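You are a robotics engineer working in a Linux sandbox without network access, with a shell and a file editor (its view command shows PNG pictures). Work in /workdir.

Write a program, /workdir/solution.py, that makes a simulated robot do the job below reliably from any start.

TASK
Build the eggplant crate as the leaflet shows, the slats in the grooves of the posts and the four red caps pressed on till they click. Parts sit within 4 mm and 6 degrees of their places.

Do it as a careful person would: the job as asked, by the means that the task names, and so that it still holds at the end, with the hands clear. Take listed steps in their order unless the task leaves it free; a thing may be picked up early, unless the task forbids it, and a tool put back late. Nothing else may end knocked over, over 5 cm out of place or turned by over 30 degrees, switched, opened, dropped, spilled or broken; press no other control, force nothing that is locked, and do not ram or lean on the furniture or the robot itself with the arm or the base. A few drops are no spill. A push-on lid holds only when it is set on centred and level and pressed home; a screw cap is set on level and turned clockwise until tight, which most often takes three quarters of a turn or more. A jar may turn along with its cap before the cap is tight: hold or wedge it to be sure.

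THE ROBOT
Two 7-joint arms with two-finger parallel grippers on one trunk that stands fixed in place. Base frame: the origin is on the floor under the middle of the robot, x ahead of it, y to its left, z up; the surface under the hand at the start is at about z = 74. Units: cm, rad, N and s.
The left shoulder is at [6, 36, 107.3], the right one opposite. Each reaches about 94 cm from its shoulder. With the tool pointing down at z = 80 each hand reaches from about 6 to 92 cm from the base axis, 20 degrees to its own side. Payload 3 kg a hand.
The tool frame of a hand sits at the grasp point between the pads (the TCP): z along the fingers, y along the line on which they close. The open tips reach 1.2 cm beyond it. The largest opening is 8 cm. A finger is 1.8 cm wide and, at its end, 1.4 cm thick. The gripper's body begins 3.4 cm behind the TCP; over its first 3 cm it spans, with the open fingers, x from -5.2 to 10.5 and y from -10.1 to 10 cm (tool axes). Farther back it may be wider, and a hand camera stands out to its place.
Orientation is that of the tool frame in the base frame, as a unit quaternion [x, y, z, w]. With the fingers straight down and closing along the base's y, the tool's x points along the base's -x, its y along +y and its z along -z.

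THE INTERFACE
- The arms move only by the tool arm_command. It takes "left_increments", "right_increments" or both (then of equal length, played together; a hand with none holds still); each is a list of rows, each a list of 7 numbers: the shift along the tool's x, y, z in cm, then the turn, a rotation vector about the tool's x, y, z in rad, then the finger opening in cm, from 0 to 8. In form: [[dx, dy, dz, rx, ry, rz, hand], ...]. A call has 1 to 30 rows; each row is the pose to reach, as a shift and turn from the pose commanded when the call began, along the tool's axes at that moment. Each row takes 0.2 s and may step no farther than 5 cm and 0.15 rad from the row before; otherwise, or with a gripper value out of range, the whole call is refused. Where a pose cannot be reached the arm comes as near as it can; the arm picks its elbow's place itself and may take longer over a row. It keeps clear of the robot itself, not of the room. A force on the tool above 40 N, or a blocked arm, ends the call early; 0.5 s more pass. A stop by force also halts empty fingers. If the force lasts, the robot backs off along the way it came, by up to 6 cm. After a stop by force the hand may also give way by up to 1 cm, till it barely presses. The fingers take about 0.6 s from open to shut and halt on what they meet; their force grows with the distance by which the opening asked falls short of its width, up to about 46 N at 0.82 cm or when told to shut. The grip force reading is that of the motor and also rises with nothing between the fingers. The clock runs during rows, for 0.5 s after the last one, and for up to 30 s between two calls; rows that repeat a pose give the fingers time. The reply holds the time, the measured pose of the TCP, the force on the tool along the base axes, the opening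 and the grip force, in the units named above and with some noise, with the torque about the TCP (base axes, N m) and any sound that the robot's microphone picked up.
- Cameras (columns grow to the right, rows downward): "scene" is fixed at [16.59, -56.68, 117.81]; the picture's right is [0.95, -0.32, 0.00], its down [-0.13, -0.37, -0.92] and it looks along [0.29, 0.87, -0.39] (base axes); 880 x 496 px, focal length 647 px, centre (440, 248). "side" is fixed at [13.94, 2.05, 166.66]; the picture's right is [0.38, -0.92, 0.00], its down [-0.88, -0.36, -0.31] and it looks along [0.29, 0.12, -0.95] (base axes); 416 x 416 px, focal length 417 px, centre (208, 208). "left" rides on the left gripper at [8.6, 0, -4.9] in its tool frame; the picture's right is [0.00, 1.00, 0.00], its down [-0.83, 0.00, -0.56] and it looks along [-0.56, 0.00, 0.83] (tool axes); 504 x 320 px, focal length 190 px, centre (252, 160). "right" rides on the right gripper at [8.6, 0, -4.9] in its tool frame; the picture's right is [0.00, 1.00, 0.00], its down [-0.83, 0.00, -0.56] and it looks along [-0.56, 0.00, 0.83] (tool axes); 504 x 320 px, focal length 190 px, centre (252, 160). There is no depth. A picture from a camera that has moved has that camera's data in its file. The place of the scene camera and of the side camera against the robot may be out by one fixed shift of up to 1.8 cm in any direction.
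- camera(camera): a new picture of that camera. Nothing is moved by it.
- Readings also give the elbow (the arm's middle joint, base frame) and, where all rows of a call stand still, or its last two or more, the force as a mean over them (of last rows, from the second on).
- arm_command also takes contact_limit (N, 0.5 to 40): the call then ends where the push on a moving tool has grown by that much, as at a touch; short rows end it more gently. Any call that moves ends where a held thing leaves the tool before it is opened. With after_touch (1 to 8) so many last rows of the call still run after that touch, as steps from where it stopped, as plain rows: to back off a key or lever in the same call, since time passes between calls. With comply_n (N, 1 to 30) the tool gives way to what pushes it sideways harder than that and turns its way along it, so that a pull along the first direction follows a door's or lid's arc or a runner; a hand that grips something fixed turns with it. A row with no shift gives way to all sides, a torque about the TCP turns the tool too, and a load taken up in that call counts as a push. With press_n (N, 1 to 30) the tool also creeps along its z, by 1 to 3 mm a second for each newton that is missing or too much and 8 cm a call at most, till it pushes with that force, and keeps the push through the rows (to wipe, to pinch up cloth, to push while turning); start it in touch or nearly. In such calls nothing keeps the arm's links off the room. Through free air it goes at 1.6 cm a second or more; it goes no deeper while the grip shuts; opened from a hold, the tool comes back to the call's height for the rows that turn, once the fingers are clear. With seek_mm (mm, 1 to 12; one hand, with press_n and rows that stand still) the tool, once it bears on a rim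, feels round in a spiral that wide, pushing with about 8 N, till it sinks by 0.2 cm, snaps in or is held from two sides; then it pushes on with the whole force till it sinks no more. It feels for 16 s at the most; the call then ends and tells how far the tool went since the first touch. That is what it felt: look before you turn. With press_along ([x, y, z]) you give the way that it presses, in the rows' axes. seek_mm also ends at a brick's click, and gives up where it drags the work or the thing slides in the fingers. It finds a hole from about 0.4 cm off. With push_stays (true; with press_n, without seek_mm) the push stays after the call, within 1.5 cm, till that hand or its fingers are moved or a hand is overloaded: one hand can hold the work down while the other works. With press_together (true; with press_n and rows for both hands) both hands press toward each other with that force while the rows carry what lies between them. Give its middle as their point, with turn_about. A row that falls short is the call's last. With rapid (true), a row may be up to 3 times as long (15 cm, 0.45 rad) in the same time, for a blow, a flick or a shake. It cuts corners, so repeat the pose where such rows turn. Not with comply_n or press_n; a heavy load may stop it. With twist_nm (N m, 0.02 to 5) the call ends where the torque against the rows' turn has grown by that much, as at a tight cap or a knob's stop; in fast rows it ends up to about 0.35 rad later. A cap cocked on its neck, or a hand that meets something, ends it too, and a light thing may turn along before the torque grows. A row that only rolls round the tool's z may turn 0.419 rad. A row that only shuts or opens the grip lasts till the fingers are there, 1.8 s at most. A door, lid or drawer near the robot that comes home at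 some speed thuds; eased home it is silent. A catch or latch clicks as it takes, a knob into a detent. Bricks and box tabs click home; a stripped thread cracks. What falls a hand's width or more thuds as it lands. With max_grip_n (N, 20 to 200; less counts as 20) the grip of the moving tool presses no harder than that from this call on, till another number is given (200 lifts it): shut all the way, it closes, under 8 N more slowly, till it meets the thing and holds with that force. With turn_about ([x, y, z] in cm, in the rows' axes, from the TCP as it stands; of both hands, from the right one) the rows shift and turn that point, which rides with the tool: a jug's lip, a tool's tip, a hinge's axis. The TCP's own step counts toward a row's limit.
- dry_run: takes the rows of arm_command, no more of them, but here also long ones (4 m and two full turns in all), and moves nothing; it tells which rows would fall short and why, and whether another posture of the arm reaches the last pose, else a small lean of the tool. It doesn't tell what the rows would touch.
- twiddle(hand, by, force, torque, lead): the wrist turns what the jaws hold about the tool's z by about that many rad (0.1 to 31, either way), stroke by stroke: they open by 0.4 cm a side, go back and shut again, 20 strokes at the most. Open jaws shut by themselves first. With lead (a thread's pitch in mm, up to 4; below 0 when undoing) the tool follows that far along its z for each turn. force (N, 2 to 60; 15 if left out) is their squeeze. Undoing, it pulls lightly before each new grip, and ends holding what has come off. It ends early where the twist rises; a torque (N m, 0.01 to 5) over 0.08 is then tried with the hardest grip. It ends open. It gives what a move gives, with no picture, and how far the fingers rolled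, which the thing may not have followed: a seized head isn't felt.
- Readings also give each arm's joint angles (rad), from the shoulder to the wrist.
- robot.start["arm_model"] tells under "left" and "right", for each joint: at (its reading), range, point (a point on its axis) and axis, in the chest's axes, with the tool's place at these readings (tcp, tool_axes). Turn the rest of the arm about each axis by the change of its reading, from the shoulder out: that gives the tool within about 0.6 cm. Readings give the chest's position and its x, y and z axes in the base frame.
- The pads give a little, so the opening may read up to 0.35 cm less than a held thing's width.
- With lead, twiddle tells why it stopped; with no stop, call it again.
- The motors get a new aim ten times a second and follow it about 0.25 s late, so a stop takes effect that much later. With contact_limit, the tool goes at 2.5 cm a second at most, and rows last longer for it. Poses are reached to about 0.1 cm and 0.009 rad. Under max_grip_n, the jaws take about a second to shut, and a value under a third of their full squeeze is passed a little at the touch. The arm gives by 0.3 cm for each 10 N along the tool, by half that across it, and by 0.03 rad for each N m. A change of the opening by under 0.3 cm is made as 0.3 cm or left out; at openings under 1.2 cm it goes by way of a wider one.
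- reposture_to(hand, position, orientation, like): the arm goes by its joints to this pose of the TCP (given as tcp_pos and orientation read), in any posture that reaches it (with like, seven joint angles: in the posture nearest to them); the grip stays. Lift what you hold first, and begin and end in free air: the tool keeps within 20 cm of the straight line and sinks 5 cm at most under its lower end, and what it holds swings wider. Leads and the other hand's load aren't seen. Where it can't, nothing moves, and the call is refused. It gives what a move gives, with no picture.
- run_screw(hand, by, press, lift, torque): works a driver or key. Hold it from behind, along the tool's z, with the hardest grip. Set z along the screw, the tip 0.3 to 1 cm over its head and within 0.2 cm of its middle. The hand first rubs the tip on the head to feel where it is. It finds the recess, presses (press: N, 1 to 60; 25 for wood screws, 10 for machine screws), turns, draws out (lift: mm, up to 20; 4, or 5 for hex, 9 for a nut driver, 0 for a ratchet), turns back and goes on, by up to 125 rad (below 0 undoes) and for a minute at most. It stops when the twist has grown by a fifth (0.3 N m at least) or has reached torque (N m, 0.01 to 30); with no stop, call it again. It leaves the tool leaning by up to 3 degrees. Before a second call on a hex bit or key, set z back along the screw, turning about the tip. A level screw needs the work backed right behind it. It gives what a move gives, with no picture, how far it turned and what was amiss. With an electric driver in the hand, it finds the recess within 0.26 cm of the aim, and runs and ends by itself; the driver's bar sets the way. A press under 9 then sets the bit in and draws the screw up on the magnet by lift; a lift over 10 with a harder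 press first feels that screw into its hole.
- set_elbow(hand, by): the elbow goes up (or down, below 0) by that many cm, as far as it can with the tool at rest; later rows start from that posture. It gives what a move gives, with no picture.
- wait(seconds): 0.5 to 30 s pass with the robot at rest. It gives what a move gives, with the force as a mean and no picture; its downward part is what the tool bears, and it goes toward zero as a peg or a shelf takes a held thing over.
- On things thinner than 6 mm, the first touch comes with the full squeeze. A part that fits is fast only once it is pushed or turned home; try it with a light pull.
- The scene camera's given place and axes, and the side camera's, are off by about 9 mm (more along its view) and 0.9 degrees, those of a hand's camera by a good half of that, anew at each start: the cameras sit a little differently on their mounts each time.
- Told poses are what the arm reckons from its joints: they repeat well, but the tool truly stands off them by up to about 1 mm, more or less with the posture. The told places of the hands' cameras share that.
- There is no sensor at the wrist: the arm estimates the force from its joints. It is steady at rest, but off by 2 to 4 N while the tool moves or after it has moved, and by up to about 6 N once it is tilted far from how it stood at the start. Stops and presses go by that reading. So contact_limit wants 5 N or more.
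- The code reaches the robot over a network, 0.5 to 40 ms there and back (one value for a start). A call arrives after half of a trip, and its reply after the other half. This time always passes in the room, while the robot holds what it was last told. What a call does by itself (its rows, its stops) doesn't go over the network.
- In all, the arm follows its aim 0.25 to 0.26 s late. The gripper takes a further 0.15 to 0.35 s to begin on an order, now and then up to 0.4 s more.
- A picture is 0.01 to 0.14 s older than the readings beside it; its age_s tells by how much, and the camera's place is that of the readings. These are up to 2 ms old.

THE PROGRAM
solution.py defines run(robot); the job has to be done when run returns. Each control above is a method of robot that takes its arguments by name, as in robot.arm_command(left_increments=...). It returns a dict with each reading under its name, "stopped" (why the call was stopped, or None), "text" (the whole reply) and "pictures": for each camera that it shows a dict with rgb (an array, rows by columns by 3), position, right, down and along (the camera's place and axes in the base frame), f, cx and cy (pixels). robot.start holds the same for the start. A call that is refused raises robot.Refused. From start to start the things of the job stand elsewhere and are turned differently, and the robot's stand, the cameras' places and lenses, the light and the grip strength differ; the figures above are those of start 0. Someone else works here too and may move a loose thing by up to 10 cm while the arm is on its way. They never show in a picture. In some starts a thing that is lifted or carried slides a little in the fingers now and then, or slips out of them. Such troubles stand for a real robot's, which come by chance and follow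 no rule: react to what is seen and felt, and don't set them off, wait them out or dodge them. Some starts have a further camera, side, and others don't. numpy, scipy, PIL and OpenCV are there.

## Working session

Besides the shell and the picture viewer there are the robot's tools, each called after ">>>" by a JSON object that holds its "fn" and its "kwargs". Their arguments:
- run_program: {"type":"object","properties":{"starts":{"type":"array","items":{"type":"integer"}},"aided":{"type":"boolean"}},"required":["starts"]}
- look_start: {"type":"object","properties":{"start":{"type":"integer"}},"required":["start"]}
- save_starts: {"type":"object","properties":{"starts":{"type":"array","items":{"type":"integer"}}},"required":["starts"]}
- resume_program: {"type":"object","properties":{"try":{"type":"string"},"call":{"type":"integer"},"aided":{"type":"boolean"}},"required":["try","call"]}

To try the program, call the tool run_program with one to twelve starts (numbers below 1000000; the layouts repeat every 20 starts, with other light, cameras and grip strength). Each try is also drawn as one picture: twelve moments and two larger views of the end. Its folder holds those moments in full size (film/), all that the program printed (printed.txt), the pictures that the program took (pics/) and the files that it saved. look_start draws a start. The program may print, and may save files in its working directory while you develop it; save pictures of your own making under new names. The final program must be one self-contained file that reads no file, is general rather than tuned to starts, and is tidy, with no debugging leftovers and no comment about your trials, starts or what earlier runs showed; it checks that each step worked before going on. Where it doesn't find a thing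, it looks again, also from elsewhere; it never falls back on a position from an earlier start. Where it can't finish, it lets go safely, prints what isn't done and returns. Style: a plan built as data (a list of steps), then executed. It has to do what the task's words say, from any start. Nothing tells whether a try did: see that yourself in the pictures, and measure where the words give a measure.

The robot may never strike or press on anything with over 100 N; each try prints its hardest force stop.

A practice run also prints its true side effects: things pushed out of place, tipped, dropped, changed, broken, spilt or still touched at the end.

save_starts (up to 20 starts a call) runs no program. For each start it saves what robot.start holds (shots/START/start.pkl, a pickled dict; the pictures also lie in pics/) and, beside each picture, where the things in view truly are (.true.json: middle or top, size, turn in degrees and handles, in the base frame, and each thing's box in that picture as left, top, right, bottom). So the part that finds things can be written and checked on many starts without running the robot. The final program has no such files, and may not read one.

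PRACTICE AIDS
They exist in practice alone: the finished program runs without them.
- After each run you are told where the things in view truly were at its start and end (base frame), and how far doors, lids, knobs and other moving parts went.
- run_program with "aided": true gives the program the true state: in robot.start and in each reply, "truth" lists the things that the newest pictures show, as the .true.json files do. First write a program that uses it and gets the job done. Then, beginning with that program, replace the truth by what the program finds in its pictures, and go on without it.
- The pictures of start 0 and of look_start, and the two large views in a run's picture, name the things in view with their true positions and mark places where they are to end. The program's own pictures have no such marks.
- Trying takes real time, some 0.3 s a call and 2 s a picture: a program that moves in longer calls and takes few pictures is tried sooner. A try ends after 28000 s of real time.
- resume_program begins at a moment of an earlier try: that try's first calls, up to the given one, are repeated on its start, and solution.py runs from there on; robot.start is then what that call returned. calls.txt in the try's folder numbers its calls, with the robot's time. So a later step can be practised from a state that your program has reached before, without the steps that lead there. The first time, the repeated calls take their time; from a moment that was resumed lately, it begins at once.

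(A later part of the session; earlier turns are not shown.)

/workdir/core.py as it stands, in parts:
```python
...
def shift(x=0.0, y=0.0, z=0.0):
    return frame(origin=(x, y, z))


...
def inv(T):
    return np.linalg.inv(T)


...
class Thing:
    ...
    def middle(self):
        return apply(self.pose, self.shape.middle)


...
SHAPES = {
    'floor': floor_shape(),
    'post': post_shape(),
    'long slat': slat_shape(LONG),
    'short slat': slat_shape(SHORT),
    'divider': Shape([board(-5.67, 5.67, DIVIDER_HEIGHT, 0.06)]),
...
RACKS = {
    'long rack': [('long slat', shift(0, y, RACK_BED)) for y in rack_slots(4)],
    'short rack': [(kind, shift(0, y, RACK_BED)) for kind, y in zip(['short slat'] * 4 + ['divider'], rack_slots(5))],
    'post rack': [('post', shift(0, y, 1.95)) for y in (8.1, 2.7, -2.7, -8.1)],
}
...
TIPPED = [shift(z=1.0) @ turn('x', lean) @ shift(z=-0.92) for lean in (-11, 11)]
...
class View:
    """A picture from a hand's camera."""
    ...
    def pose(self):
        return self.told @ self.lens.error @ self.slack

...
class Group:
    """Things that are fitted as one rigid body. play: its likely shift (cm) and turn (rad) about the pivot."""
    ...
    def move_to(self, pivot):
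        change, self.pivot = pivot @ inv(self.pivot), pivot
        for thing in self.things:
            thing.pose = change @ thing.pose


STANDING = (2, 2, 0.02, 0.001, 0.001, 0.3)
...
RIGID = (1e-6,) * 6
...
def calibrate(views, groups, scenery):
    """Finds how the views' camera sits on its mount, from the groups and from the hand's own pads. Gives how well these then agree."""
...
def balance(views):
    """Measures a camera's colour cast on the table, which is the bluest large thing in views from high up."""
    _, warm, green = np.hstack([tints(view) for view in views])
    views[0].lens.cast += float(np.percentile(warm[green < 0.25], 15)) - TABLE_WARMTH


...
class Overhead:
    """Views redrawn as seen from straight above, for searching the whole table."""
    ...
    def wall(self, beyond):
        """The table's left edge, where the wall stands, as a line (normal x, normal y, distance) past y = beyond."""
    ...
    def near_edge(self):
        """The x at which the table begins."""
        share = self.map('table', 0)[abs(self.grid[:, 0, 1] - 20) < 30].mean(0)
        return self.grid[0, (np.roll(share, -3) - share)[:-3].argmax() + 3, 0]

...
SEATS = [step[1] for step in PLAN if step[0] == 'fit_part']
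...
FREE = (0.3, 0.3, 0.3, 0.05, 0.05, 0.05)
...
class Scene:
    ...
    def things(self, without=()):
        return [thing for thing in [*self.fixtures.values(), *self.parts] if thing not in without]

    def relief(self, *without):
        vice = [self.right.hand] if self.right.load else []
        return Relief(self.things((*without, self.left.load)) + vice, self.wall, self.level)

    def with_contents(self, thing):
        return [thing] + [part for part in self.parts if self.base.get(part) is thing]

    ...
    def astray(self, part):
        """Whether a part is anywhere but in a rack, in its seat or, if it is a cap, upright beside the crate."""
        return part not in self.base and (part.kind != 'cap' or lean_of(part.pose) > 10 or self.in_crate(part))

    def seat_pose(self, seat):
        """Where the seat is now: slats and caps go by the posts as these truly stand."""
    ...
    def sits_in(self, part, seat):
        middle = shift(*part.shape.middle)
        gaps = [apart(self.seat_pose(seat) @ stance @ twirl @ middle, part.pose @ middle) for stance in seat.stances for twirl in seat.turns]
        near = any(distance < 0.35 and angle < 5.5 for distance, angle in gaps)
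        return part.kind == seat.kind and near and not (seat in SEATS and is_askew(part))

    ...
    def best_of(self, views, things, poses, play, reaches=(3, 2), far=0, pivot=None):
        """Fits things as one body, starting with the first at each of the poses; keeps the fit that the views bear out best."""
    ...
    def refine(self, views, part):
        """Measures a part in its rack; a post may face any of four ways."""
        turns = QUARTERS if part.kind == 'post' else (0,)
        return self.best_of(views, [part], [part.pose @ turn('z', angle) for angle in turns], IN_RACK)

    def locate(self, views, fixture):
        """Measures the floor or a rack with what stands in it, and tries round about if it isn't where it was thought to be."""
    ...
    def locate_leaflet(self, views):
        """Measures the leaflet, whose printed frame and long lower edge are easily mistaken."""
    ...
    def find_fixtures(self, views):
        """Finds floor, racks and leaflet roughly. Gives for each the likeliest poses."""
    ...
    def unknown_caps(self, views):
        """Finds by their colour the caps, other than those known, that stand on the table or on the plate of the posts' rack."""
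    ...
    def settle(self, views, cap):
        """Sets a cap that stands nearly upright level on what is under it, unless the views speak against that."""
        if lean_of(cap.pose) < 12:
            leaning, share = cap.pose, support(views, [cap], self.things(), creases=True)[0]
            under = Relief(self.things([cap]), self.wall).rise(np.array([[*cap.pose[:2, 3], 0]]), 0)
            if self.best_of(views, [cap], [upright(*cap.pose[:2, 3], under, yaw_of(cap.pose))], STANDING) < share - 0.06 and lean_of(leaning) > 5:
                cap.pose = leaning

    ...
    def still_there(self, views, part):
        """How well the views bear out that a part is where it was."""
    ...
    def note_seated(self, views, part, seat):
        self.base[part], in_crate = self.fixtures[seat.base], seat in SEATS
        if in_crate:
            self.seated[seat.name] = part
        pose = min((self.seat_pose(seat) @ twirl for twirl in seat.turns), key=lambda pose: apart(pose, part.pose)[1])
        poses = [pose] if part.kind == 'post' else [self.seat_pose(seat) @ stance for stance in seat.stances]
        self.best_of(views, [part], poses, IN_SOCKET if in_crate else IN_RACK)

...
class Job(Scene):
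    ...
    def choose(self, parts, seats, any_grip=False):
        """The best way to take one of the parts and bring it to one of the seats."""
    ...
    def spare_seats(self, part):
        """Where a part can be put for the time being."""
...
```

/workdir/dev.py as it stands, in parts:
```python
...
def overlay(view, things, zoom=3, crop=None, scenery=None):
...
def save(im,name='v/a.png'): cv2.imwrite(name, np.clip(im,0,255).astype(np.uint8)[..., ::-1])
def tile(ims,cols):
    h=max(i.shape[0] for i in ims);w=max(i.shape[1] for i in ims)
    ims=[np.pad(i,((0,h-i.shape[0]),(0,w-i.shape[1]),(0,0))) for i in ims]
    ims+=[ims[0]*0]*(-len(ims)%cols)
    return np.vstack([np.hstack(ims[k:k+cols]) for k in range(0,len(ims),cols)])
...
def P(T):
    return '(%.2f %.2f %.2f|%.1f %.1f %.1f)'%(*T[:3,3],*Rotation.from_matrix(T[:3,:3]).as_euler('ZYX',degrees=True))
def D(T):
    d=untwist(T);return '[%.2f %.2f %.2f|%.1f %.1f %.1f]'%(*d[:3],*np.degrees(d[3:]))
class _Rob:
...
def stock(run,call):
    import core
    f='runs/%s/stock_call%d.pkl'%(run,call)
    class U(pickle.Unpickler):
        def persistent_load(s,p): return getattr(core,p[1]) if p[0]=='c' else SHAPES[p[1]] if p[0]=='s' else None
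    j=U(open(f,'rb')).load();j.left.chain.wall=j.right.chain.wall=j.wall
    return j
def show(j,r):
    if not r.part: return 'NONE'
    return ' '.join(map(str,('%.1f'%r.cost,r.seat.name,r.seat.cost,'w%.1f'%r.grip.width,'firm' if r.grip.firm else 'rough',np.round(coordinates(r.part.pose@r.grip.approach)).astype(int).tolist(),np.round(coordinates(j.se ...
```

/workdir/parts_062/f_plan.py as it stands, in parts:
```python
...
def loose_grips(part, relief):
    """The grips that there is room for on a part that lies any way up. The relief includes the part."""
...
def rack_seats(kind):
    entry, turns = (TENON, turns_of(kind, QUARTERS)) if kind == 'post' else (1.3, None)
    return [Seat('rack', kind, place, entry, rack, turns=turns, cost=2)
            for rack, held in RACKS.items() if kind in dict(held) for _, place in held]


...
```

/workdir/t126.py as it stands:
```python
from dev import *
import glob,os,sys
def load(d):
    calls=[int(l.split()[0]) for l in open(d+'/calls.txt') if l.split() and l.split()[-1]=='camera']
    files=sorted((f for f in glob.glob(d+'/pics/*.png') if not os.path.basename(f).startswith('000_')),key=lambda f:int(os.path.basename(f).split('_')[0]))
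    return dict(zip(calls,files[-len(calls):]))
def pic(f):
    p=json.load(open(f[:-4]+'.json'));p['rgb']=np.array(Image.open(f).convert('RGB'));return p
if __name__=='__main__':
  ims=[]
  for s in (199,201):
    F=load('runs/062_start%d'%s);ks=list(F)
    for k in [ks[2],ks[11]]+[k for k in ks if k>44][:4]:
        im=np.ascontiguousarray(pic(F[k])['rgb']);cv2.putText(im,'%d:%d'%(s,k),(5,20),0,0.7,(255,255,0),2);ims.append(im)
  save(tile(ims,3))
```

View /workdir/v/b.png

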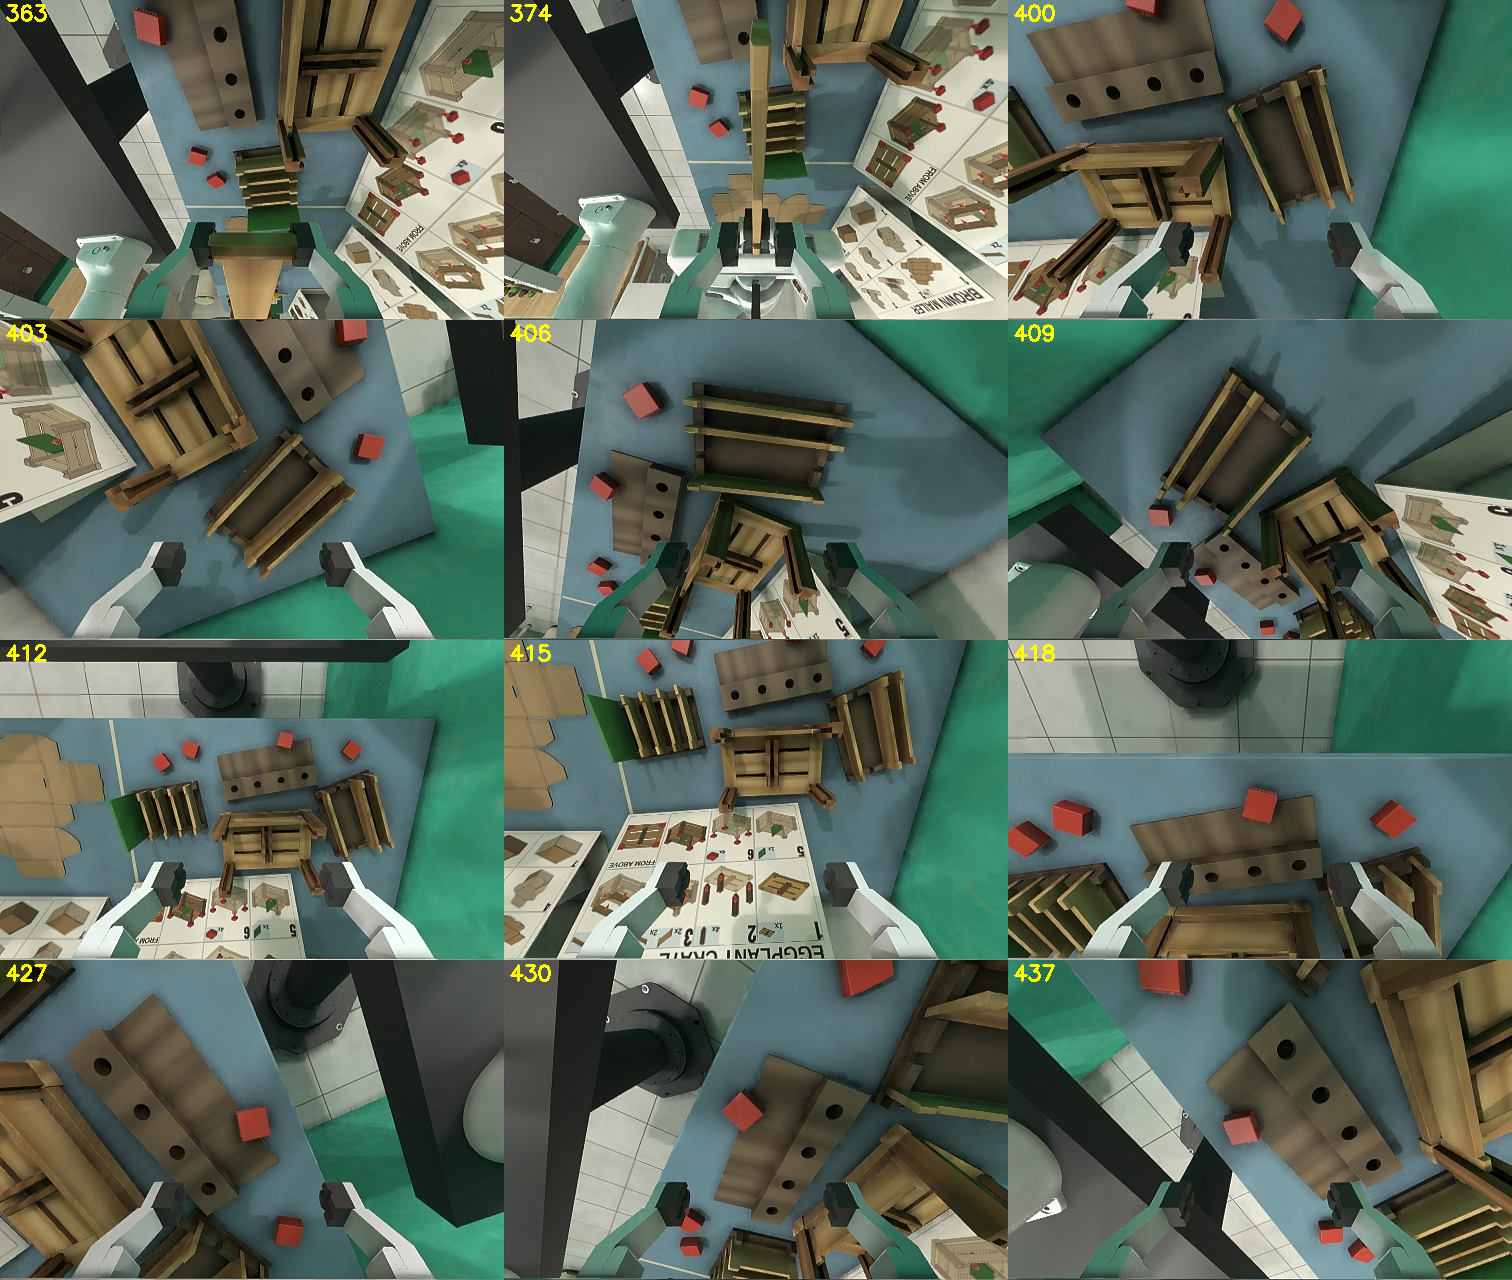

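View /workdir/v/a.png

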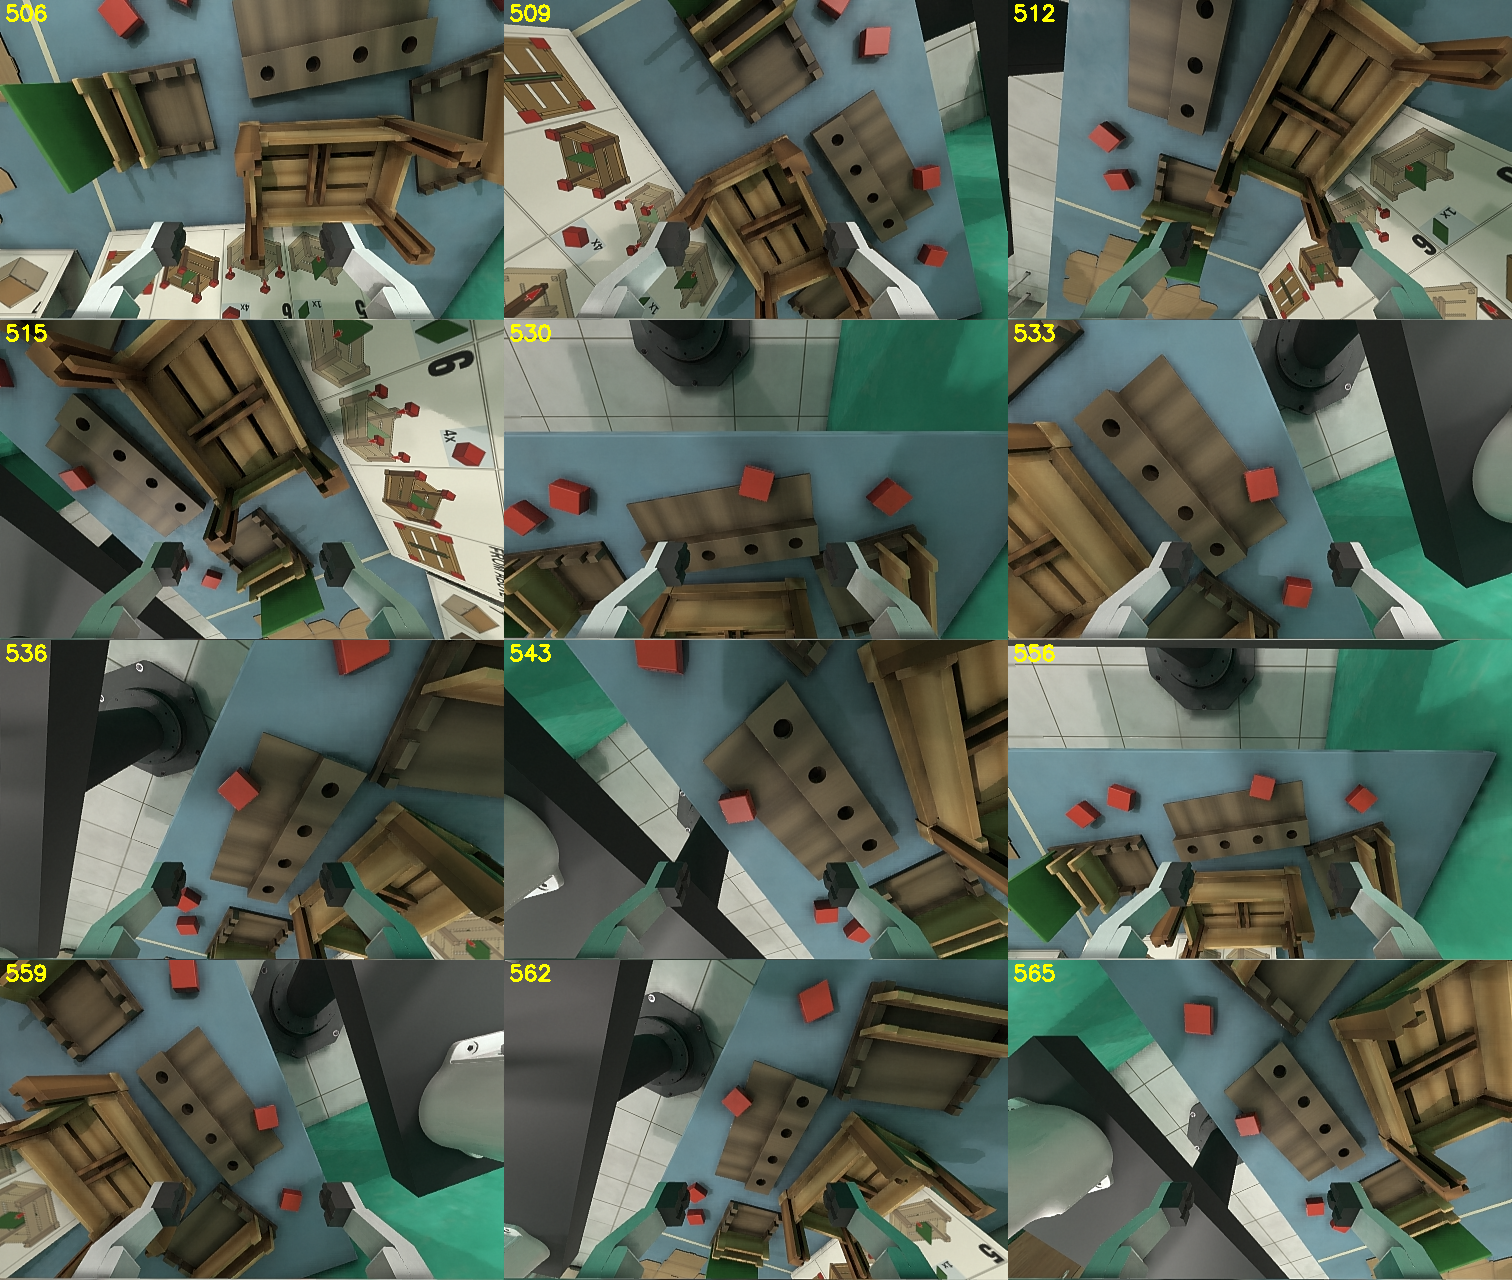

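```bash
cd /workdir; cat > t132.py <<'E'
from dev import *
from dev import _Rob
from t126 import load,pic
import core
s=203;F=load('runs/062_start%d'%s);ks=list(F)
st=pickle.load(open('shots/%d/start.pkl'%s,'rb'));st.setdefault('text','')
j=Job(_Rob(st));L=j.left.lens
V=lambda k,w=8:View(pic(F[k]),L,w)
views=[V(k) for k in ks[:2]];balance(views);likely=j.find_fixtures(views);floor=j.fixtures['floor']
views+=[V(k) for k in ks[2:] if k<32 and 'left' in F[k]]
print(calibrate(views,[Group([floor],STANDING)],j.things()))
for kind in RACKS:
    rack,*parts=j.with_contents(j.fixtures[kind]);j.best_of(views,[rack,*parts],likely[kind],STANDING,(4,4,3,2),8);j.locate(views,rack)
    print(kind,P(rack.pose),[round(j.refine(views,p),2) for p in parts])
j.locate_leaflet(views);o=Overhead(views)
j.wall[:],j.edge=o.wall(j.fixtures['long rack'].pose[1,3]+5),o.near_edge()
j.homes={j.fixtures[k]:j.fixtures[k].pose for k in ('long rack','short rack')}
for cap in j.unknown_caps(views): j.settle(views,cap);j.parts.append(cap)
print(j.wall,j.edge,[(t.kind,P(t.pose)) for t in j.things() if t.kind in('cap','leaflet','floor')])
# state at 505
rack=j.fixtures['long rack'];Group(j.with_contents(rack),RIGID).move_to(shift(0.3,-3.9)@rack.pose)
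def seat(part,s):
    part.pose=j.seat_pose(s);j.base[part]=floor;j.seated[s.name]=part
for s in SEATS[:8]:
    c=[p for p in j.parts if p.kind==s.kind and p not in j.seated.values()]
    c.sort(key=lambda p:p.middle[1]*(1 if s.kind=='long slat' else -1));seat(c[0],s)
vs=[V(k) for k in (506,509,512,515,518,521)]
for kind in ('floor',*RACKS): j.locate(vs,j.fixtures[kind]);print(kind,P(j.fixtures[kind].pose))
for p in j.parts:
    if p not in j.seated.values(): print(p.kind,P(p.pose),round(j.still_there(vs,p),2),j.astray(p))
import hooks_lite
E
cat > hooks_lite.py <<'E'
E
cat >> t132.py <<'E'
class PK(pickle.Pickler):
    def persistent_id(s,o):
        if isinstance(o,type) and o.__name__ in ('Thing','Arm','Lens','Chain','Job','Seat','Group','Vice'): return ('c',o.__name__)
        if isinstance(o,Shape): return ('s',[k for k in SHAPES if SHAPES[k] is o][0])
        if isinstance(o,(_Rob,View)): return ('n',0)
PK(open('runs/062_start203/stock_call505.pkl','wb')).dump(j)
parts=[p for p in j.parts if p.kind=='long slat' and p not in j.seated.values()]
for s in SEATS[8:10]:
    for p in parts: print(s.name,P(p.pose),show(j,j.choose([p],[s])))
E
python t132.py 2>&1 | tail -40; sed -n 1,140p parts/f_plan.py
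```

```text
/workdir/t132.py:37: DeprecationWarning: Pickle, copy, and deepcopy support will be removed from itertools in Python 3.14.
  PK(open('runs/062_start203/stock_call505.pkl','wb')).dump(j)
0.9133388233403186
long rack (51.41 46.10 73.98|-157.1 0.0 -0.1) [np.float64(0.96), np.float64(0.97), np.float64(0.9), np.float64(0.97)]
short rack (50.55 -2.29 74.02|9.2 -0.0 -0.0) [np.float64(0.95), np.float64(0.95), np.float64(0.96), np.float64(0.96), np.float64(0.95)]
post rack (43.51 21.88 73.99|10.6 -0.1 -0.0) [np.float64(0.91), np.float64(0.94), np.float64(0.94), np.float64(0.95)]
[9.99950004e-03 9.99950004e-01 5.87528582e+01] 30.0 [('floor', '(58.26 21.55 74.01|-87.3 -0.0 0.0)'), ('leaflet', '(69.53 7.35 74.01|4.2 -0.0 -0.0)'), ('cap', '(34.52 25.20 74.41|-14.2 -10.2 5.1)'), ('cap', '(36.27 4.23 74.00|68.3 -0.0 -0.0)'), ('cap', '(36.30 39.96 74.00|55.0 -0.0 -0.0)'), ('cap', '(39.16 -2.48 74.00|35.0 -0.0 -0.0)')]
floor (58.24 21.60 74.03|-87.3 0.0 -0.0)
long rack (51.67 42.18 73.98|-157.3 0.0 -0.1)
short rack (50.55 -2.31 74.02|9.2 -0.0 -0.0)
post rack (43.58 21.88 73.99|10.6 -0.1 -0.1)
short slat (50.54 -2.29 74.82|9.3 -0.1 0.1) 0.96 False
short slat (51.12 -5.66 74.83|9.2 0.0 -0.3) 0.97 False
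divider (51.65 -9.02 74.82|9.2 0.1 -0.2) 0.93 False
long slat (51.04 43.76 74.78|-157.3 0.0 -0.4) 0.0 False
long slat (49.75 46.87 74.79|-157.3 -0.0 0.2) 0.97 False
cap (34.52 25.20 74.41|-14.2 -10.2 5.1) 0.95 True
cap (36.27 4.23 74.00|68.3 -0.0 -0.0) 0.95 False
cap (36.30 39.96 74.00|55.0 -0.0 -0.0) 0.95 False
cap (39.16 -2.48 74.00|35.0 -0.0 -0.0) 0.95 False
('long slat', -1, 1) (51.04 43.76 74.78|-157.3 0.0 -0.4) 1.8 ('long slat', -1, 1) 0.0 w0.7 firm [51, 44, 78, 23, -3, 9] [52, 21, 84, -87, 10, 1]
('long slat', -1, 1) (49.75 46.87 74.79|-157.3 -0.0 0.2) 2.5 ('long slat', -1, 1) 0.0 w0.7 firm [48, 46, 78, 23, -4, 9] [52, 23, 84, -87, 10, 1]
('long slat', 1, 1) (51.04 43.76 74.78|-157.3 0.0 -0.4) 1.8 ('long slat', 1, 1) 0.0 w0.7 firm [51, 44, 78, 23, -3, 9] [64, 22, 84, -87, 10, 1]
('long slat', 1, 1) (49.75 46.87 74.79|-157.3 -0.0 0.2) 2.5 ('long slat', 1, 1) 0.0 w0.7 firm [48, 46, 78, 23, -4, 9] [64, 24, 84, -87, 10, 1]


# ------------------------------------------------------------------ grips

def tightness(relief, points):
    """0 with room all round the points, more as it gets tight, infinite without room."""
    gap = relief.wall_gap(points)
    for cost, margin in ((0, 0.875), (1, 0.5), (3, 0.25)):
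        if gap > margin and relief.rise(points, margin) < -0.2:
            return cost
    return np.inf


def strain(arm, pose, *heights):
    """What speaks against the arm's going to the pose and to these heights over it."""
    lean = 180 - lean_of(pose)
    ease = min(arm.ease(raised(pose, height)) for height in (0, *heights)) if lean < 92 else 0
    return 3 * (1 - ease) + 0.08 * max(lean - 35, 0) if ease > 0.1 else np.inf


class Grip:
    """A way to take a thing. tool: the tool's pose in its frame; nudge: how the shutting fingers turn it first.

    A grip that isn't firm may leave the thing at any angle in the fingers. A shallow one needs the tips right down on what it lies on."""

    def __init__(self, tool, nudge, width, opening, cost, firm=True, shallow=False):
        self.tool, self.approach, self.width, self.opening = tool, nudge @ tool, width, round(opening, 1)
        self.cost, self.firm, self.shallow = cost, firm, shallow


def grips_from_above(width, opening, top, bite, along=(0,), across=(0,), yaws=(0, 180), pitches=range(-30, 31, 5), nudges=()):
    """Grips whose tips go as far as bite under the top. A nudge is (axis, degrees, extra opening)."""
    grips = []
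    for x, y, yaw, pitch, (axis, angle, extra) in itertools.product(along, across, yaws, pitches, [('x', 0, 0), *nudges]):
        tips = 1.2 * np.cos(np.radians(pitch)) + 0.9 * abs(np.sin(np.radians(pitch)))
        cost = 0.25 * np.hypot(x, y) + 0.04 * abs(pitch - 5) + 4 * extra
        grips.append(Grip(tool_pose(x, y, top - bite + tips, yaw, pitch), turn(axis, angle), width, opening + extra, cost))
    return sorted(grips, key=lambda grip: grip.cost)


def rack_grips(length, count):
    """Grips on the teeth beside a rack's slots."""
    across = [y + aside for y in rack_slots(count - 1) for aside in (0, -0.5, 0.5)] + [side * (RACK_PITCH * count / 2 + 0.3) for side in SIGNS]
    return grips_from_above(1.0, 3.0, 2.07, 1.0, (0.8 - length / 2, length / 2 - 0.8), across, (90, 270), range(-30, 31, 10))


LEANS = [('x', 5, 0.3), ('x', -5, 0.3)]

# The grips for things that stand as they should.
GRIPS = {
    'post': grips_from_above(2.4, 4.0, POST_HEIGHT, 2.6, yaws=QUARTERS),
    'long slat': grips_from_above(0.7, 1.9, SLAT_HEIGHT - 0.5, 1.8, (0, -2, 2, -4, 4, -6, 6), nudges=LEANS),
    'short slat': grips_from_above(0.7, 1.9, SLAT_HEIGHT - 0.5, 1.8, (0, -1, 1, -2, 2, -2.5, 2.5, -3, 3), nudges=LEANS),
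    'divider': grips_from_above(0.7, 2.4, DIVIDER_HEIGHT, 2.0, (0, -2, 2)),
    'cap': grips_from_above(3.1, 4.6, CAP_HEIGHT, 1.3, yaws=QUARTERS, pitches=range(-30, 46, 5), nudges=[('z', 8, 0.3), ('z', -8, 0.3)]),
    'long rack': rack_grips(LONG, 4),
    'short rack': rack_grips(SHORT, 5),
}


class Pinch:
    """Two opposite faces of a part, round a point between them. The fingers set them square if they are off by less than give."""

    def __init__(self, kind, axis, width, point, give=-1):
        self.axis, self.width, self.point, self.give = np.eye(3)[axis], width, np.array(point, float), give
        grid = np.mgrid[-2.45:2.5:0.1, -2.45:2.5:0.1].reshape(2, -1).T @ np.delete(np.eye(3), axis, 0) + point
        self.faces = [face[SHAPES[kind].depth(face) > 0] for face in (grid + side * (width / 2 - 0.1) * self.axis for side in SIGNS)]

    def area(self, tool):
        """How much of the faces, in square cm, the pads of a tool at this pose would cover."""
        seen = [apply(inv(tool), face) for face in self.faces]
        return 0.01 * min(((abs(face[:, 0]) < 0.9) & (abs(face[:, 2] - 0.3) < 0.9)).sum() for face in seen)


def slat_pinches(kind, length):
    places = np.linspace(1.1 - length / 2, length / 2 - 1.1, int(length / 1.6))
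    return [Pinch(kind, 1, 0.7, (x, 0, SLAT_HEIGHT / 2), 22) for x in places] + \
           [Pinch(kind, 2, 3.4 if abs(x) < length / 2 - 2.4 else SLAT_HEIGHT, (x, 0, SLAT_HEIGHT / 2)) for x in places]


PINCHES = {
    'post': [Pinch('post', axis, 2.4, (0, 0, z), 9) for axis in (0, 1) for z in (1.0, 3.0, 5.0, 7.0, 8.6)],
    'long slat': slat_pinches('long slat', LONG),
    'short slat': slat_pinches('short slat', SHORT),
    'divider': [Pinch('divider', 1, 0.7, (x, 0, z), 22) for x in (-4.4, -2, 0, 2, 4.4) for z in (1.2, 4.1, 7.0)],
    'cap': [Pinch('cap', axis, 3.1, (0, 0, z), 9) for axis in (0, 1) for z in (0.2, 0.8, 1.45)] + [Pinch('cap', 2, CAP_HEIGHT, (0, 0, 0.78))],
}


def loose_grips(part, relief):
    """The grips that there is room for on a part that lies any way up. The relief includes the part."""
    grips, skews = [], (0, -8, 8, -25, 25, 45) if part.kind == 'cap' else (0, -8, 8)
    for pinch, side in itertools.product(PINCHES[part.kind], SIGNS):
        point, axis = apply(part.pose, pinch.point), part.pose[:3, :3] @ pinch.axis * side
        slope, yaw = np.degrees(np.arcsin(axis[2].clip(-1, 1))), np.degrees(np.arctan2(-axis[0], axis[1]))
        rolls = {round(slope - np.clip(slope, -less, less)) for less in (0, 8, 20, 50)}
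        for roll, skew, pitch in itertools.product([roll for roll in rolls if abs(roll) < 35], skews, range(-60, 61, 10)):
            axes = turn('z', yaw + skew) @ turn('x', roll) @ turn('y', pitch) @ frame(DOWN)
            off = np.degrees(np.arccos(min(axes[:3, 1] @ axis, 1)))
            way = unit(UP - axes[2, 1] * axes[:3, 1])
            for extra in (1.3, 2.2, 3.2)[:1 + int(off > 5) + int(off > 15)] if off < 52 else ():
                opening = round(pinch.width + extra, 1)
                rise = max(relief.rise(apply(shift(*point) @ axes, hand_skin(opening)), 0.25) + 0.22, 0)
                approach = inv(part.pose) @ shift(*(point + way * rise / way[2])) @ axes
                area = pinch.area(approach) if rise < 3.5 else 0
                if area > 0.25:
                    firm, middle = off <= pinch.give and area > 0.8, shift(*pinch.point)
                    squaring = unit(np.cross(pinch.axis * side, approach[:3, 1])) * np.radians(off) * (off < 40 or pinch.width < 1)
                    nudge = middle @ twist(np.r_[0, 0, 0, squaring]) @ inv(middle)
                    cost = 0.2 * np.linalg.norm(point - part.middle) + 0.03 * abs(pitch) + 0.08 * (off + abs(roll)) + 3 * max(1.8 - area, 0)
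                    grips.append(Grip(inv(nudge) @ approach, nudge, pinch.width, opening, cost, firm, rise > 0 and area < 1.2))
                    break
    return sorted(grips, key=lambda grip: grip.cost)


def righted(pose, most=7):
    """The pose of a slat that has tipped in its slot, turned back so far that it can't jam there."""
    roll = roll_of(pose)
    return pose @ shift(z=0.9) @ turn('x', np.clip(roll, -most, most) - roll) @ shift(z=-0.9)


def leanings(kind, pose):
    """The ways in which a part may stand in the crate's seat at this pose: the divider has room to lean between its rails."""
    return [pose @ shift(z=0.7) @ turn('x', lean) @ shift(z=-0.7) for lean in ((0, -4, 4, -8, 8, -11, 11) if kind == 'divider' else (0,))]


def is_askew(part):
    """Whether the part is the divider, and leans so far that it may tip over against a rail."""
    return part.kind == 'divider' and abs(roll_of(part.pose)) > 2.5


def lying(part):
    """The part as it would lie flat on the bare table."""
    axes = part.pose[:3, {'post': [0, 1], 'cap': [0, 1, 2]}.get(part.kind, [1])].T
    axis = max([*axes, *-axes], key=lambda axis: axis[2])
    pose = twist(np.r_[part.middle, unit(np.cross(axis, UP)) * np.arccos(min(axis[2], 1))]) @ shift(*-part.middle) @ part.pose
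    return Thing(part.kind, shift(z=TABLE - apply(pose, part.shape.corners)[:, 2].min()) @ pose)


def heading(part):
```

```bash
cd /workdir; cat > t133.py <<'E'
from dev import *
from t126 import load,pic
import warnings;warnings.simplefilter('ignore')
F=load('runs/062_start203');j=stock('062_start203',505);L=j.left.lens
V=lambda k,w=8:View(pic(F[k]),L,w)
vs=[V(k) for k in (400,403,406,409,562,565)]
parts=[p for p in j.parts if p.kind=='long slat' and p not in j.seated.values()]
rack=j.fixtures['long rack']
for p in parts:
    s=j.best_of(vs,[p],[p.pose@T for T in [np.eye(4)]+TIPPED],FREE);print(round(s,2),D(inv(rack.pose)@p.pose))
    for seat in rack_seats(p.kind):
        if j.sits_in(p,seat): j.note_seated(vs,p,seat);print('  seated',D(inv(rack.pose)@p.pose))
s=SEATS[8]
for p in parts:
    print(show(j,j.choose([p],[s])),'|',show(j,j.choose([p],[s]+j.spare_seats(p),True)),len(loose_grips(p,j.relief())))
if __name__=='__main__': save(tile([overlay(v,parts,2,None,j.things()) for v in vs[:4]],2))
E
python t133.py; sed -n 140,270p parts/f_plan.py; sed -n 1,92p parts/e_arm.py
```

```text
0.9 [-0.01 -1.53 0.85|11.4 -0.1 -0.1]
  seated [0.00 -1.53 0.89|11.3 -0.0 -0.1]
0.98 [-0.01 -5.07 0.76|0.1 -0.0 -0.2]
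  seated [0.01 -5.07 0.79|0.1 0.0 -0.2]
NONE | NONE 0
NONE | NONE 0
def heading(part):
    """The way that a part's length runs over the table, in degrees."""
    x, y, _ = part.pose[:3, np.ptp(part.shape.corners, axis=0).argmax()]
    return np.degrees(np.arctan2(y, x))


def touches(part, alone):
    """Tool poses that set the fingertips on top of a part, the best first. alone: the part's own relief."""
    long_way = np.eye(3)[np.ptp(part.shape.corners, axis=0).argmax()] * (part.shape.radius - 2.6)
    steep = itertools.product((0,), (0, 20, -20, 40), (0, -0.8, 0.8), range(0, 360, 30))
    slanting = itertools.product((0, 20, -20), (50, -40), (0,), range(0, 360, 10))
    for roll, pitch, along, yaw in itertools.chain(steep, slanting):
        spot = apply(part.pose, part.shape.middle + along * long_way) * (1, 1, 0)
        tips = tool_pose(*spot[:2], alone.rise(spot[None], 1.5), heading(part) + yaw, pitch, roll)
        yield tips @ shift(0.9 * np.sign(pitch), 1.4 * np.sign(roll), -1.2)


def shortest_way(yaw, passable, arrived, step=1.5, most=24):
    """The fewest level shifts, on a grid turned by yaw, that lead over passable ones to one that has arrived."""
    axes, ways, queue = step * turn('z', yaw)[:2, :2], {(0, 0): []}, [(0, 0)]
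    for cell in queue:
        if len(ways[cell]) > 1 and arrived(*axes @ cell):
            return ways[cell]
        for move in sorted(itertools.product((-1, 0, 1), repeat=2), key=lambda move: np.hypot(*move)):
            near = cell[0] + move[0], cell[1] + move[1]
            if near not in ways and len(ways[cell]) < most:
                ways[near] = ways[cell] + [shift(*axes @ near)]
                queue += [near] * bool(passable(*axes @ near))
    return None


# ------------------------------------------------------------------ places for parts

class Seat:
    """The place of a part on a base: the floor, a rack or, with None, the table. entry: how far over it the part first meets that."""

    def __init__(self, name, kind, pose, entry, base='floor', posts=(), may_fall=0.0, turns=None, cost=0.0):
        self.name, self.kind, self.pose, self.entry, self.base = name, kind, pose, entry, base
        self.posts, self.may_fall, self.turns, self.cost = posts, may_fall, turns or ALIKE[kind], cost
        self.stances = [np.eye(4)] + TIPPED * (base in ('long rack', 'short rack'))

    def ways_in(self, pose, tool):
        """Ways for the tool, from just over the seat at this pose till the part is caught in it; tool: its pose at the very end.

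        A slat goes between the posts one end first, and leans on that post while the other end follows."""
        if len(self.posts) < 2:
            return [[raised(tool, self.entry + 0.25), raised(tool, max(self.entry - 0.6, 0))]]
        tilt = np.degrees(0.9 / np.ptp(SHAPES[self.kind].corners[:, 0]))
        stops = (-0.2, 0.75, tilt), (-0.2, 0, tilt), (0.2, 0, tilt), (0.2, -0.9, tilt), (0, -1.4, 0)
        return [[pose @ shift(end * x, 0, self.entry + z) @ turn('y', end * angle) @ inv(pose) @ tool for x, z, angle in stops] for end in SIGNS]

    def release(self, relief, tool, opening):
        """What speaks against letting go with the tool at this pose, and how much higher it must stay for want of room."""
        best = (np.inf, self.may_fall)
        for height in np.arange(0, self.may_fall + 0.01, 0.4):
            if 2 * height < best[0]:
                cost = tightness(relief, apply(raised(tool, height), hand_skin(round(opening, 1)))) + 2 * height
                best = (cost, height) if cost < best[0] else best
        return best


VICE = frame(np.array([(0, 0, 1), (1, 0, 0), (0, 1, 0)]).T, (47, 2, 99))


class Vice(Seat):
    """The right hand, held level and rolled by some degrees, as a place for a slat: it takes the slat's end, to turn it on edge."""

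    def __init__(self, kind, roll):
        self.tool, corners = VICE @ turn('z', roll), SHAPES[kind].corners
        pose = self.tool @ turn('y', -90) @ shift(corners[:, 0].max() - 1.0, 0, -corners[:, 2].max() / 2)
        super().__init__('right hand', kind, pose, 0, None, cost=3)
        self.hand = cKDTree(apply(self.tool, hand_skin(2.6)))

    def release(self, relief, tool, opening):
        gap = self.hand.query(apply(tool, hand_skin(round(opening, 1))[::3]), distance_upper_bound=3)[0].min()
        return (max(3 - gap, 0) + 0.06 * (180 - lean_of(tool)) if gap > 0.9 else np.inf), 0.0


def rack_seats(kind):
    entry, turns = (TENON, turns_of(kind, QUARTERS)) if kind == 'post' else (1.3, None)
    return [Seat('rack', kind, place, entry, rack, turns=turns, cost=2)
            for rack, held in RACKS.items() if kind in dict(held) for _, place in held]


def table_seats(kind, spot):
    """Ways to lay a part down at a spot on the table, the more costly the farther it then is from standing as it should."""
    shape, seats = SHAPES[kind], []
    lies = {'post': [(90, 15)], 'cap': [(0, 6), (90, 16), (180, 31)]}.get(kind, [(0, 10), (90, 25)])
    for (tilt, cost), yaw in itertools.product(lies, range(0, 360, 30)):
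        pose = turn('z', yaw) @ turn('y' if kind in ('post', 'cap') else 'x', tilt) @ shift(*-shape.middle)
        pose = shift(*spot, TABLE - apply(pose, shape.corners)[:, 2].min()) @ pose
        seats.append(Seat('table', kind, pose, 0.5, None, may_fall=0.8, turns=turns_of(kind, QUARTERS) if kind == 'post' else None, cost=cost))
    return seats


def post_seat(a, b):
    yaw = {(-1, -1): 0, (1, -1): 90, (1, 1): 180, (-1, 1): -90}[a, b]
    return Seat(('post', a, b), 'post', upright(a * CORNER[0], b * CORNER[1], DECK, yaw), TENON)


def slat_seat(length, side, ring):
    kind, z = length + ' slat', ring * SLAT_HEIGHT
    pose = upright(0, side * CORNER[1], DECK + z) if length == 'long' else upright(side * CORNER[0], 0, DECK + z, 90)
    posts = [('post', end, side) if length == 'long' else ('post', side, end) for end in SIGNS]
    return Seat((kind, side, ring), kind, pose, POST_HEIGHT - z, posts=posts, may_fall=4.0 if ring == 0 else 0.0)


def cap_seat(a, b):
    pose = shift(a * CORNER[0], b * CORNER[1], DECK + POST_HEIGHT - CAP_DEPTH)
    return Seat(('cap', a, b), 'cap', pose, CAP_DEPTH, posts=[('post', a, b)])


# ------------------------------------------------------------------ the plan

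CORNERS = list(itertools.product(SIGNS, SIGNS))

PLAN = [
    ('survey',),
    *(('fit_part', post_seat(*corner)) for corner in CORNERS),
    *(('fit_part', slat_seat(length, side, ring)) for ring in (0, 1) for length in ('long', 'short') for side in SIGNS),
    ('fit_part', Seat(('divider',), 'divider', upright(0, 0, DECK, 90), POST_HEIGHT)),
    ('restore_racks',),
    *(('fit_part', cap_seat(*corner)) for corner in CORNERS),
    ('restore_racks',),
    ('check_divider',),
    ('clear_hands',),
]

SEATS = [step[1] for step in PLAN if step[0] == 'fit_part']
MAX_MISHAPS = 10                        # in a row, without a further part set in


# ------------------------------------------------------------------ room to move

def skin(pieces, spacing):
    """Points all over the surface of convex pieces."""
    points = []
    for piece in pieces:
        for a, b, c in piece[ConvexHull(piece).simplices]:
            n = int(np.linalg.norm([b - a, c - a, c - b], axis=1).max() / spacing * 1.5) + 1
            u, v = np.array([(i, j) for i in range(n + 1) for j in range(n + 1 - i)]).T / n
            points.append(a + np.outer(u, b - a) + np.outer(v, c - a))
    points = np.vstack(points)
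    return np.vstack([*pieces, points[np.unique(np.round(points / spacing), axis=0, return_index=True)[1]]])


BODY_SKIN = np.vstack([skin(HAND_BODY[:4], 0.5), skin(HAND_BODY[4:], 1.2)])


@lru_cache(maxsize=None)
def hand_skin(opening):
    return np.vstack([BODY_SKIN, skin(finger_pieces(opening), 0.3)])


class Relief:
    """The heights of the table and of what stands on it, and the wall beside it."""
    CELL, ORIGIN, SIZE = 0.125, np.array([5.0, -55.0]), (880, 1080)

    def __init__(self, things, wall, level=TABLE):
        self.wall, self.widened = wall, {}
        self.heights = np.full(self.SIZE, level, np.float32)
        for thing in things:
            for piece, planes in zip(thing.shape.pieces, thing.shape.faces):
                self.add(apply(thing.pose, piece), planes @ inv(thing.pose))

    def cells(self, points):
        return np.clip(np.round((points[:, :2] - self.ORIGIN) / self.CELL).astype(int), 0, np.subtract(self.SIZE, 1))

    def add(self, corners, planes):
        cells = self.cells(corners)
        low, high = cells.min(0), cells.max(0) + 1
        inside = np.zeros(high - low, np.uint8)
        cv2.fillConvexPoly(inside, cv2.convexHull((cells - low)[:, ::-1].astype(np.int32)), 1)
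        x, y = (self.ORIGIN[k] + self.CELL * np.arange(low[k], high[k]) for k in (0, 1))
        top = np.full(inside.shape, corners[:, 2].max())
        for a, b, c, d in planes[planes[:, 2] > 0.1]:
            top = np.minimum(top, (self.CELL * (c < 0.45) - d - a * x[:, None] - b * y) / c)
        patch = self.heights[low[0]:high[0], low[1]:high[1]]
        np.maximum(patch, top * inside, out=patch, casting='unsafe')

    def rise(self, points, margin):
        """How far the points must rise to be over everything within the margin beside them; below 0 if they are."""
        if margin not in self.widened:
            size = 2 * int(round(margin / self.CELL)) + 1
            self.widened[margin] = cv2.dilate(self.heights, cv2.getStructuringElement(cv2.MORPH_ELLIPSE, (size, size)))
        return (self.widened[margin][tuple(self.cells(points).T)] - points[:, 2]).max()

    def buries(self, thing):
        """Whether something lies on top of the thing."""
        own = cv2.erode(Relief([thing], self.wall).heights, np.ones((3, 3)))
        return ((own > TABLE) & (self.heights > own + 0.3)).sum() > 30

    def free_spots(self, radius, edge, count=3):
        """Places on the table with this much room, far from all that is tall, where the left hand works with ease."""
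        low, tall = (distance_transform_edt(self.heights[::4, ::4] < TABLE + z) * 4 * self.CELL for z in (0.1, 4))
        grid = self.ORIGIN + 4 * self.CELL * np.moveaxis(np.indices(low.shape), 0, -1)
        to_wall = self.wall[2] - grid @ self.wall[:2]
        room = np.minimum.reduce([low, to_wall, WORK_WIDTH - to_wall, grid[..., 0] - edge])
        merit = np.minimum(room - radius, 3) + np.minimum(np.minimum(tall, to_wall), 13)
        merit -= 0.5 * np.maximum(abs(np.linalg.norm(grid - (6, 36), axis=2) - 52) - 14, 0) + 100 * (room < radius)
        for _ in range(count):
            spot = grid[np.unravel_index(merit.argmax(), merit.shape)]
            if merit.max() > -10:
                yield spot
            merit[np.linalg.norm(grid - spot, axis=2) < 6] = -100

    def wall_gap(self, points):
        return (self.wall[2] - points[:, :2] @ self.wall[:2]).min()


# ------------------------------------------------------------------ the arms

class Trouble(Exception):
    """A step did not go as planned."""


def tool_pose(x, y, z, yaw=0.0, pitch=0.0, roll=0.0):
    """Fingers down; at yaw 0 they close along y, with the camera toward the robot. Pitch raises the camera's side."""
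    return frame(Rotation.from_euler('ZYX', (yaw, pitch, roll), degrees=True).as_matrix() @ DOWN, (x, y, z))


def raised(T, by):
```

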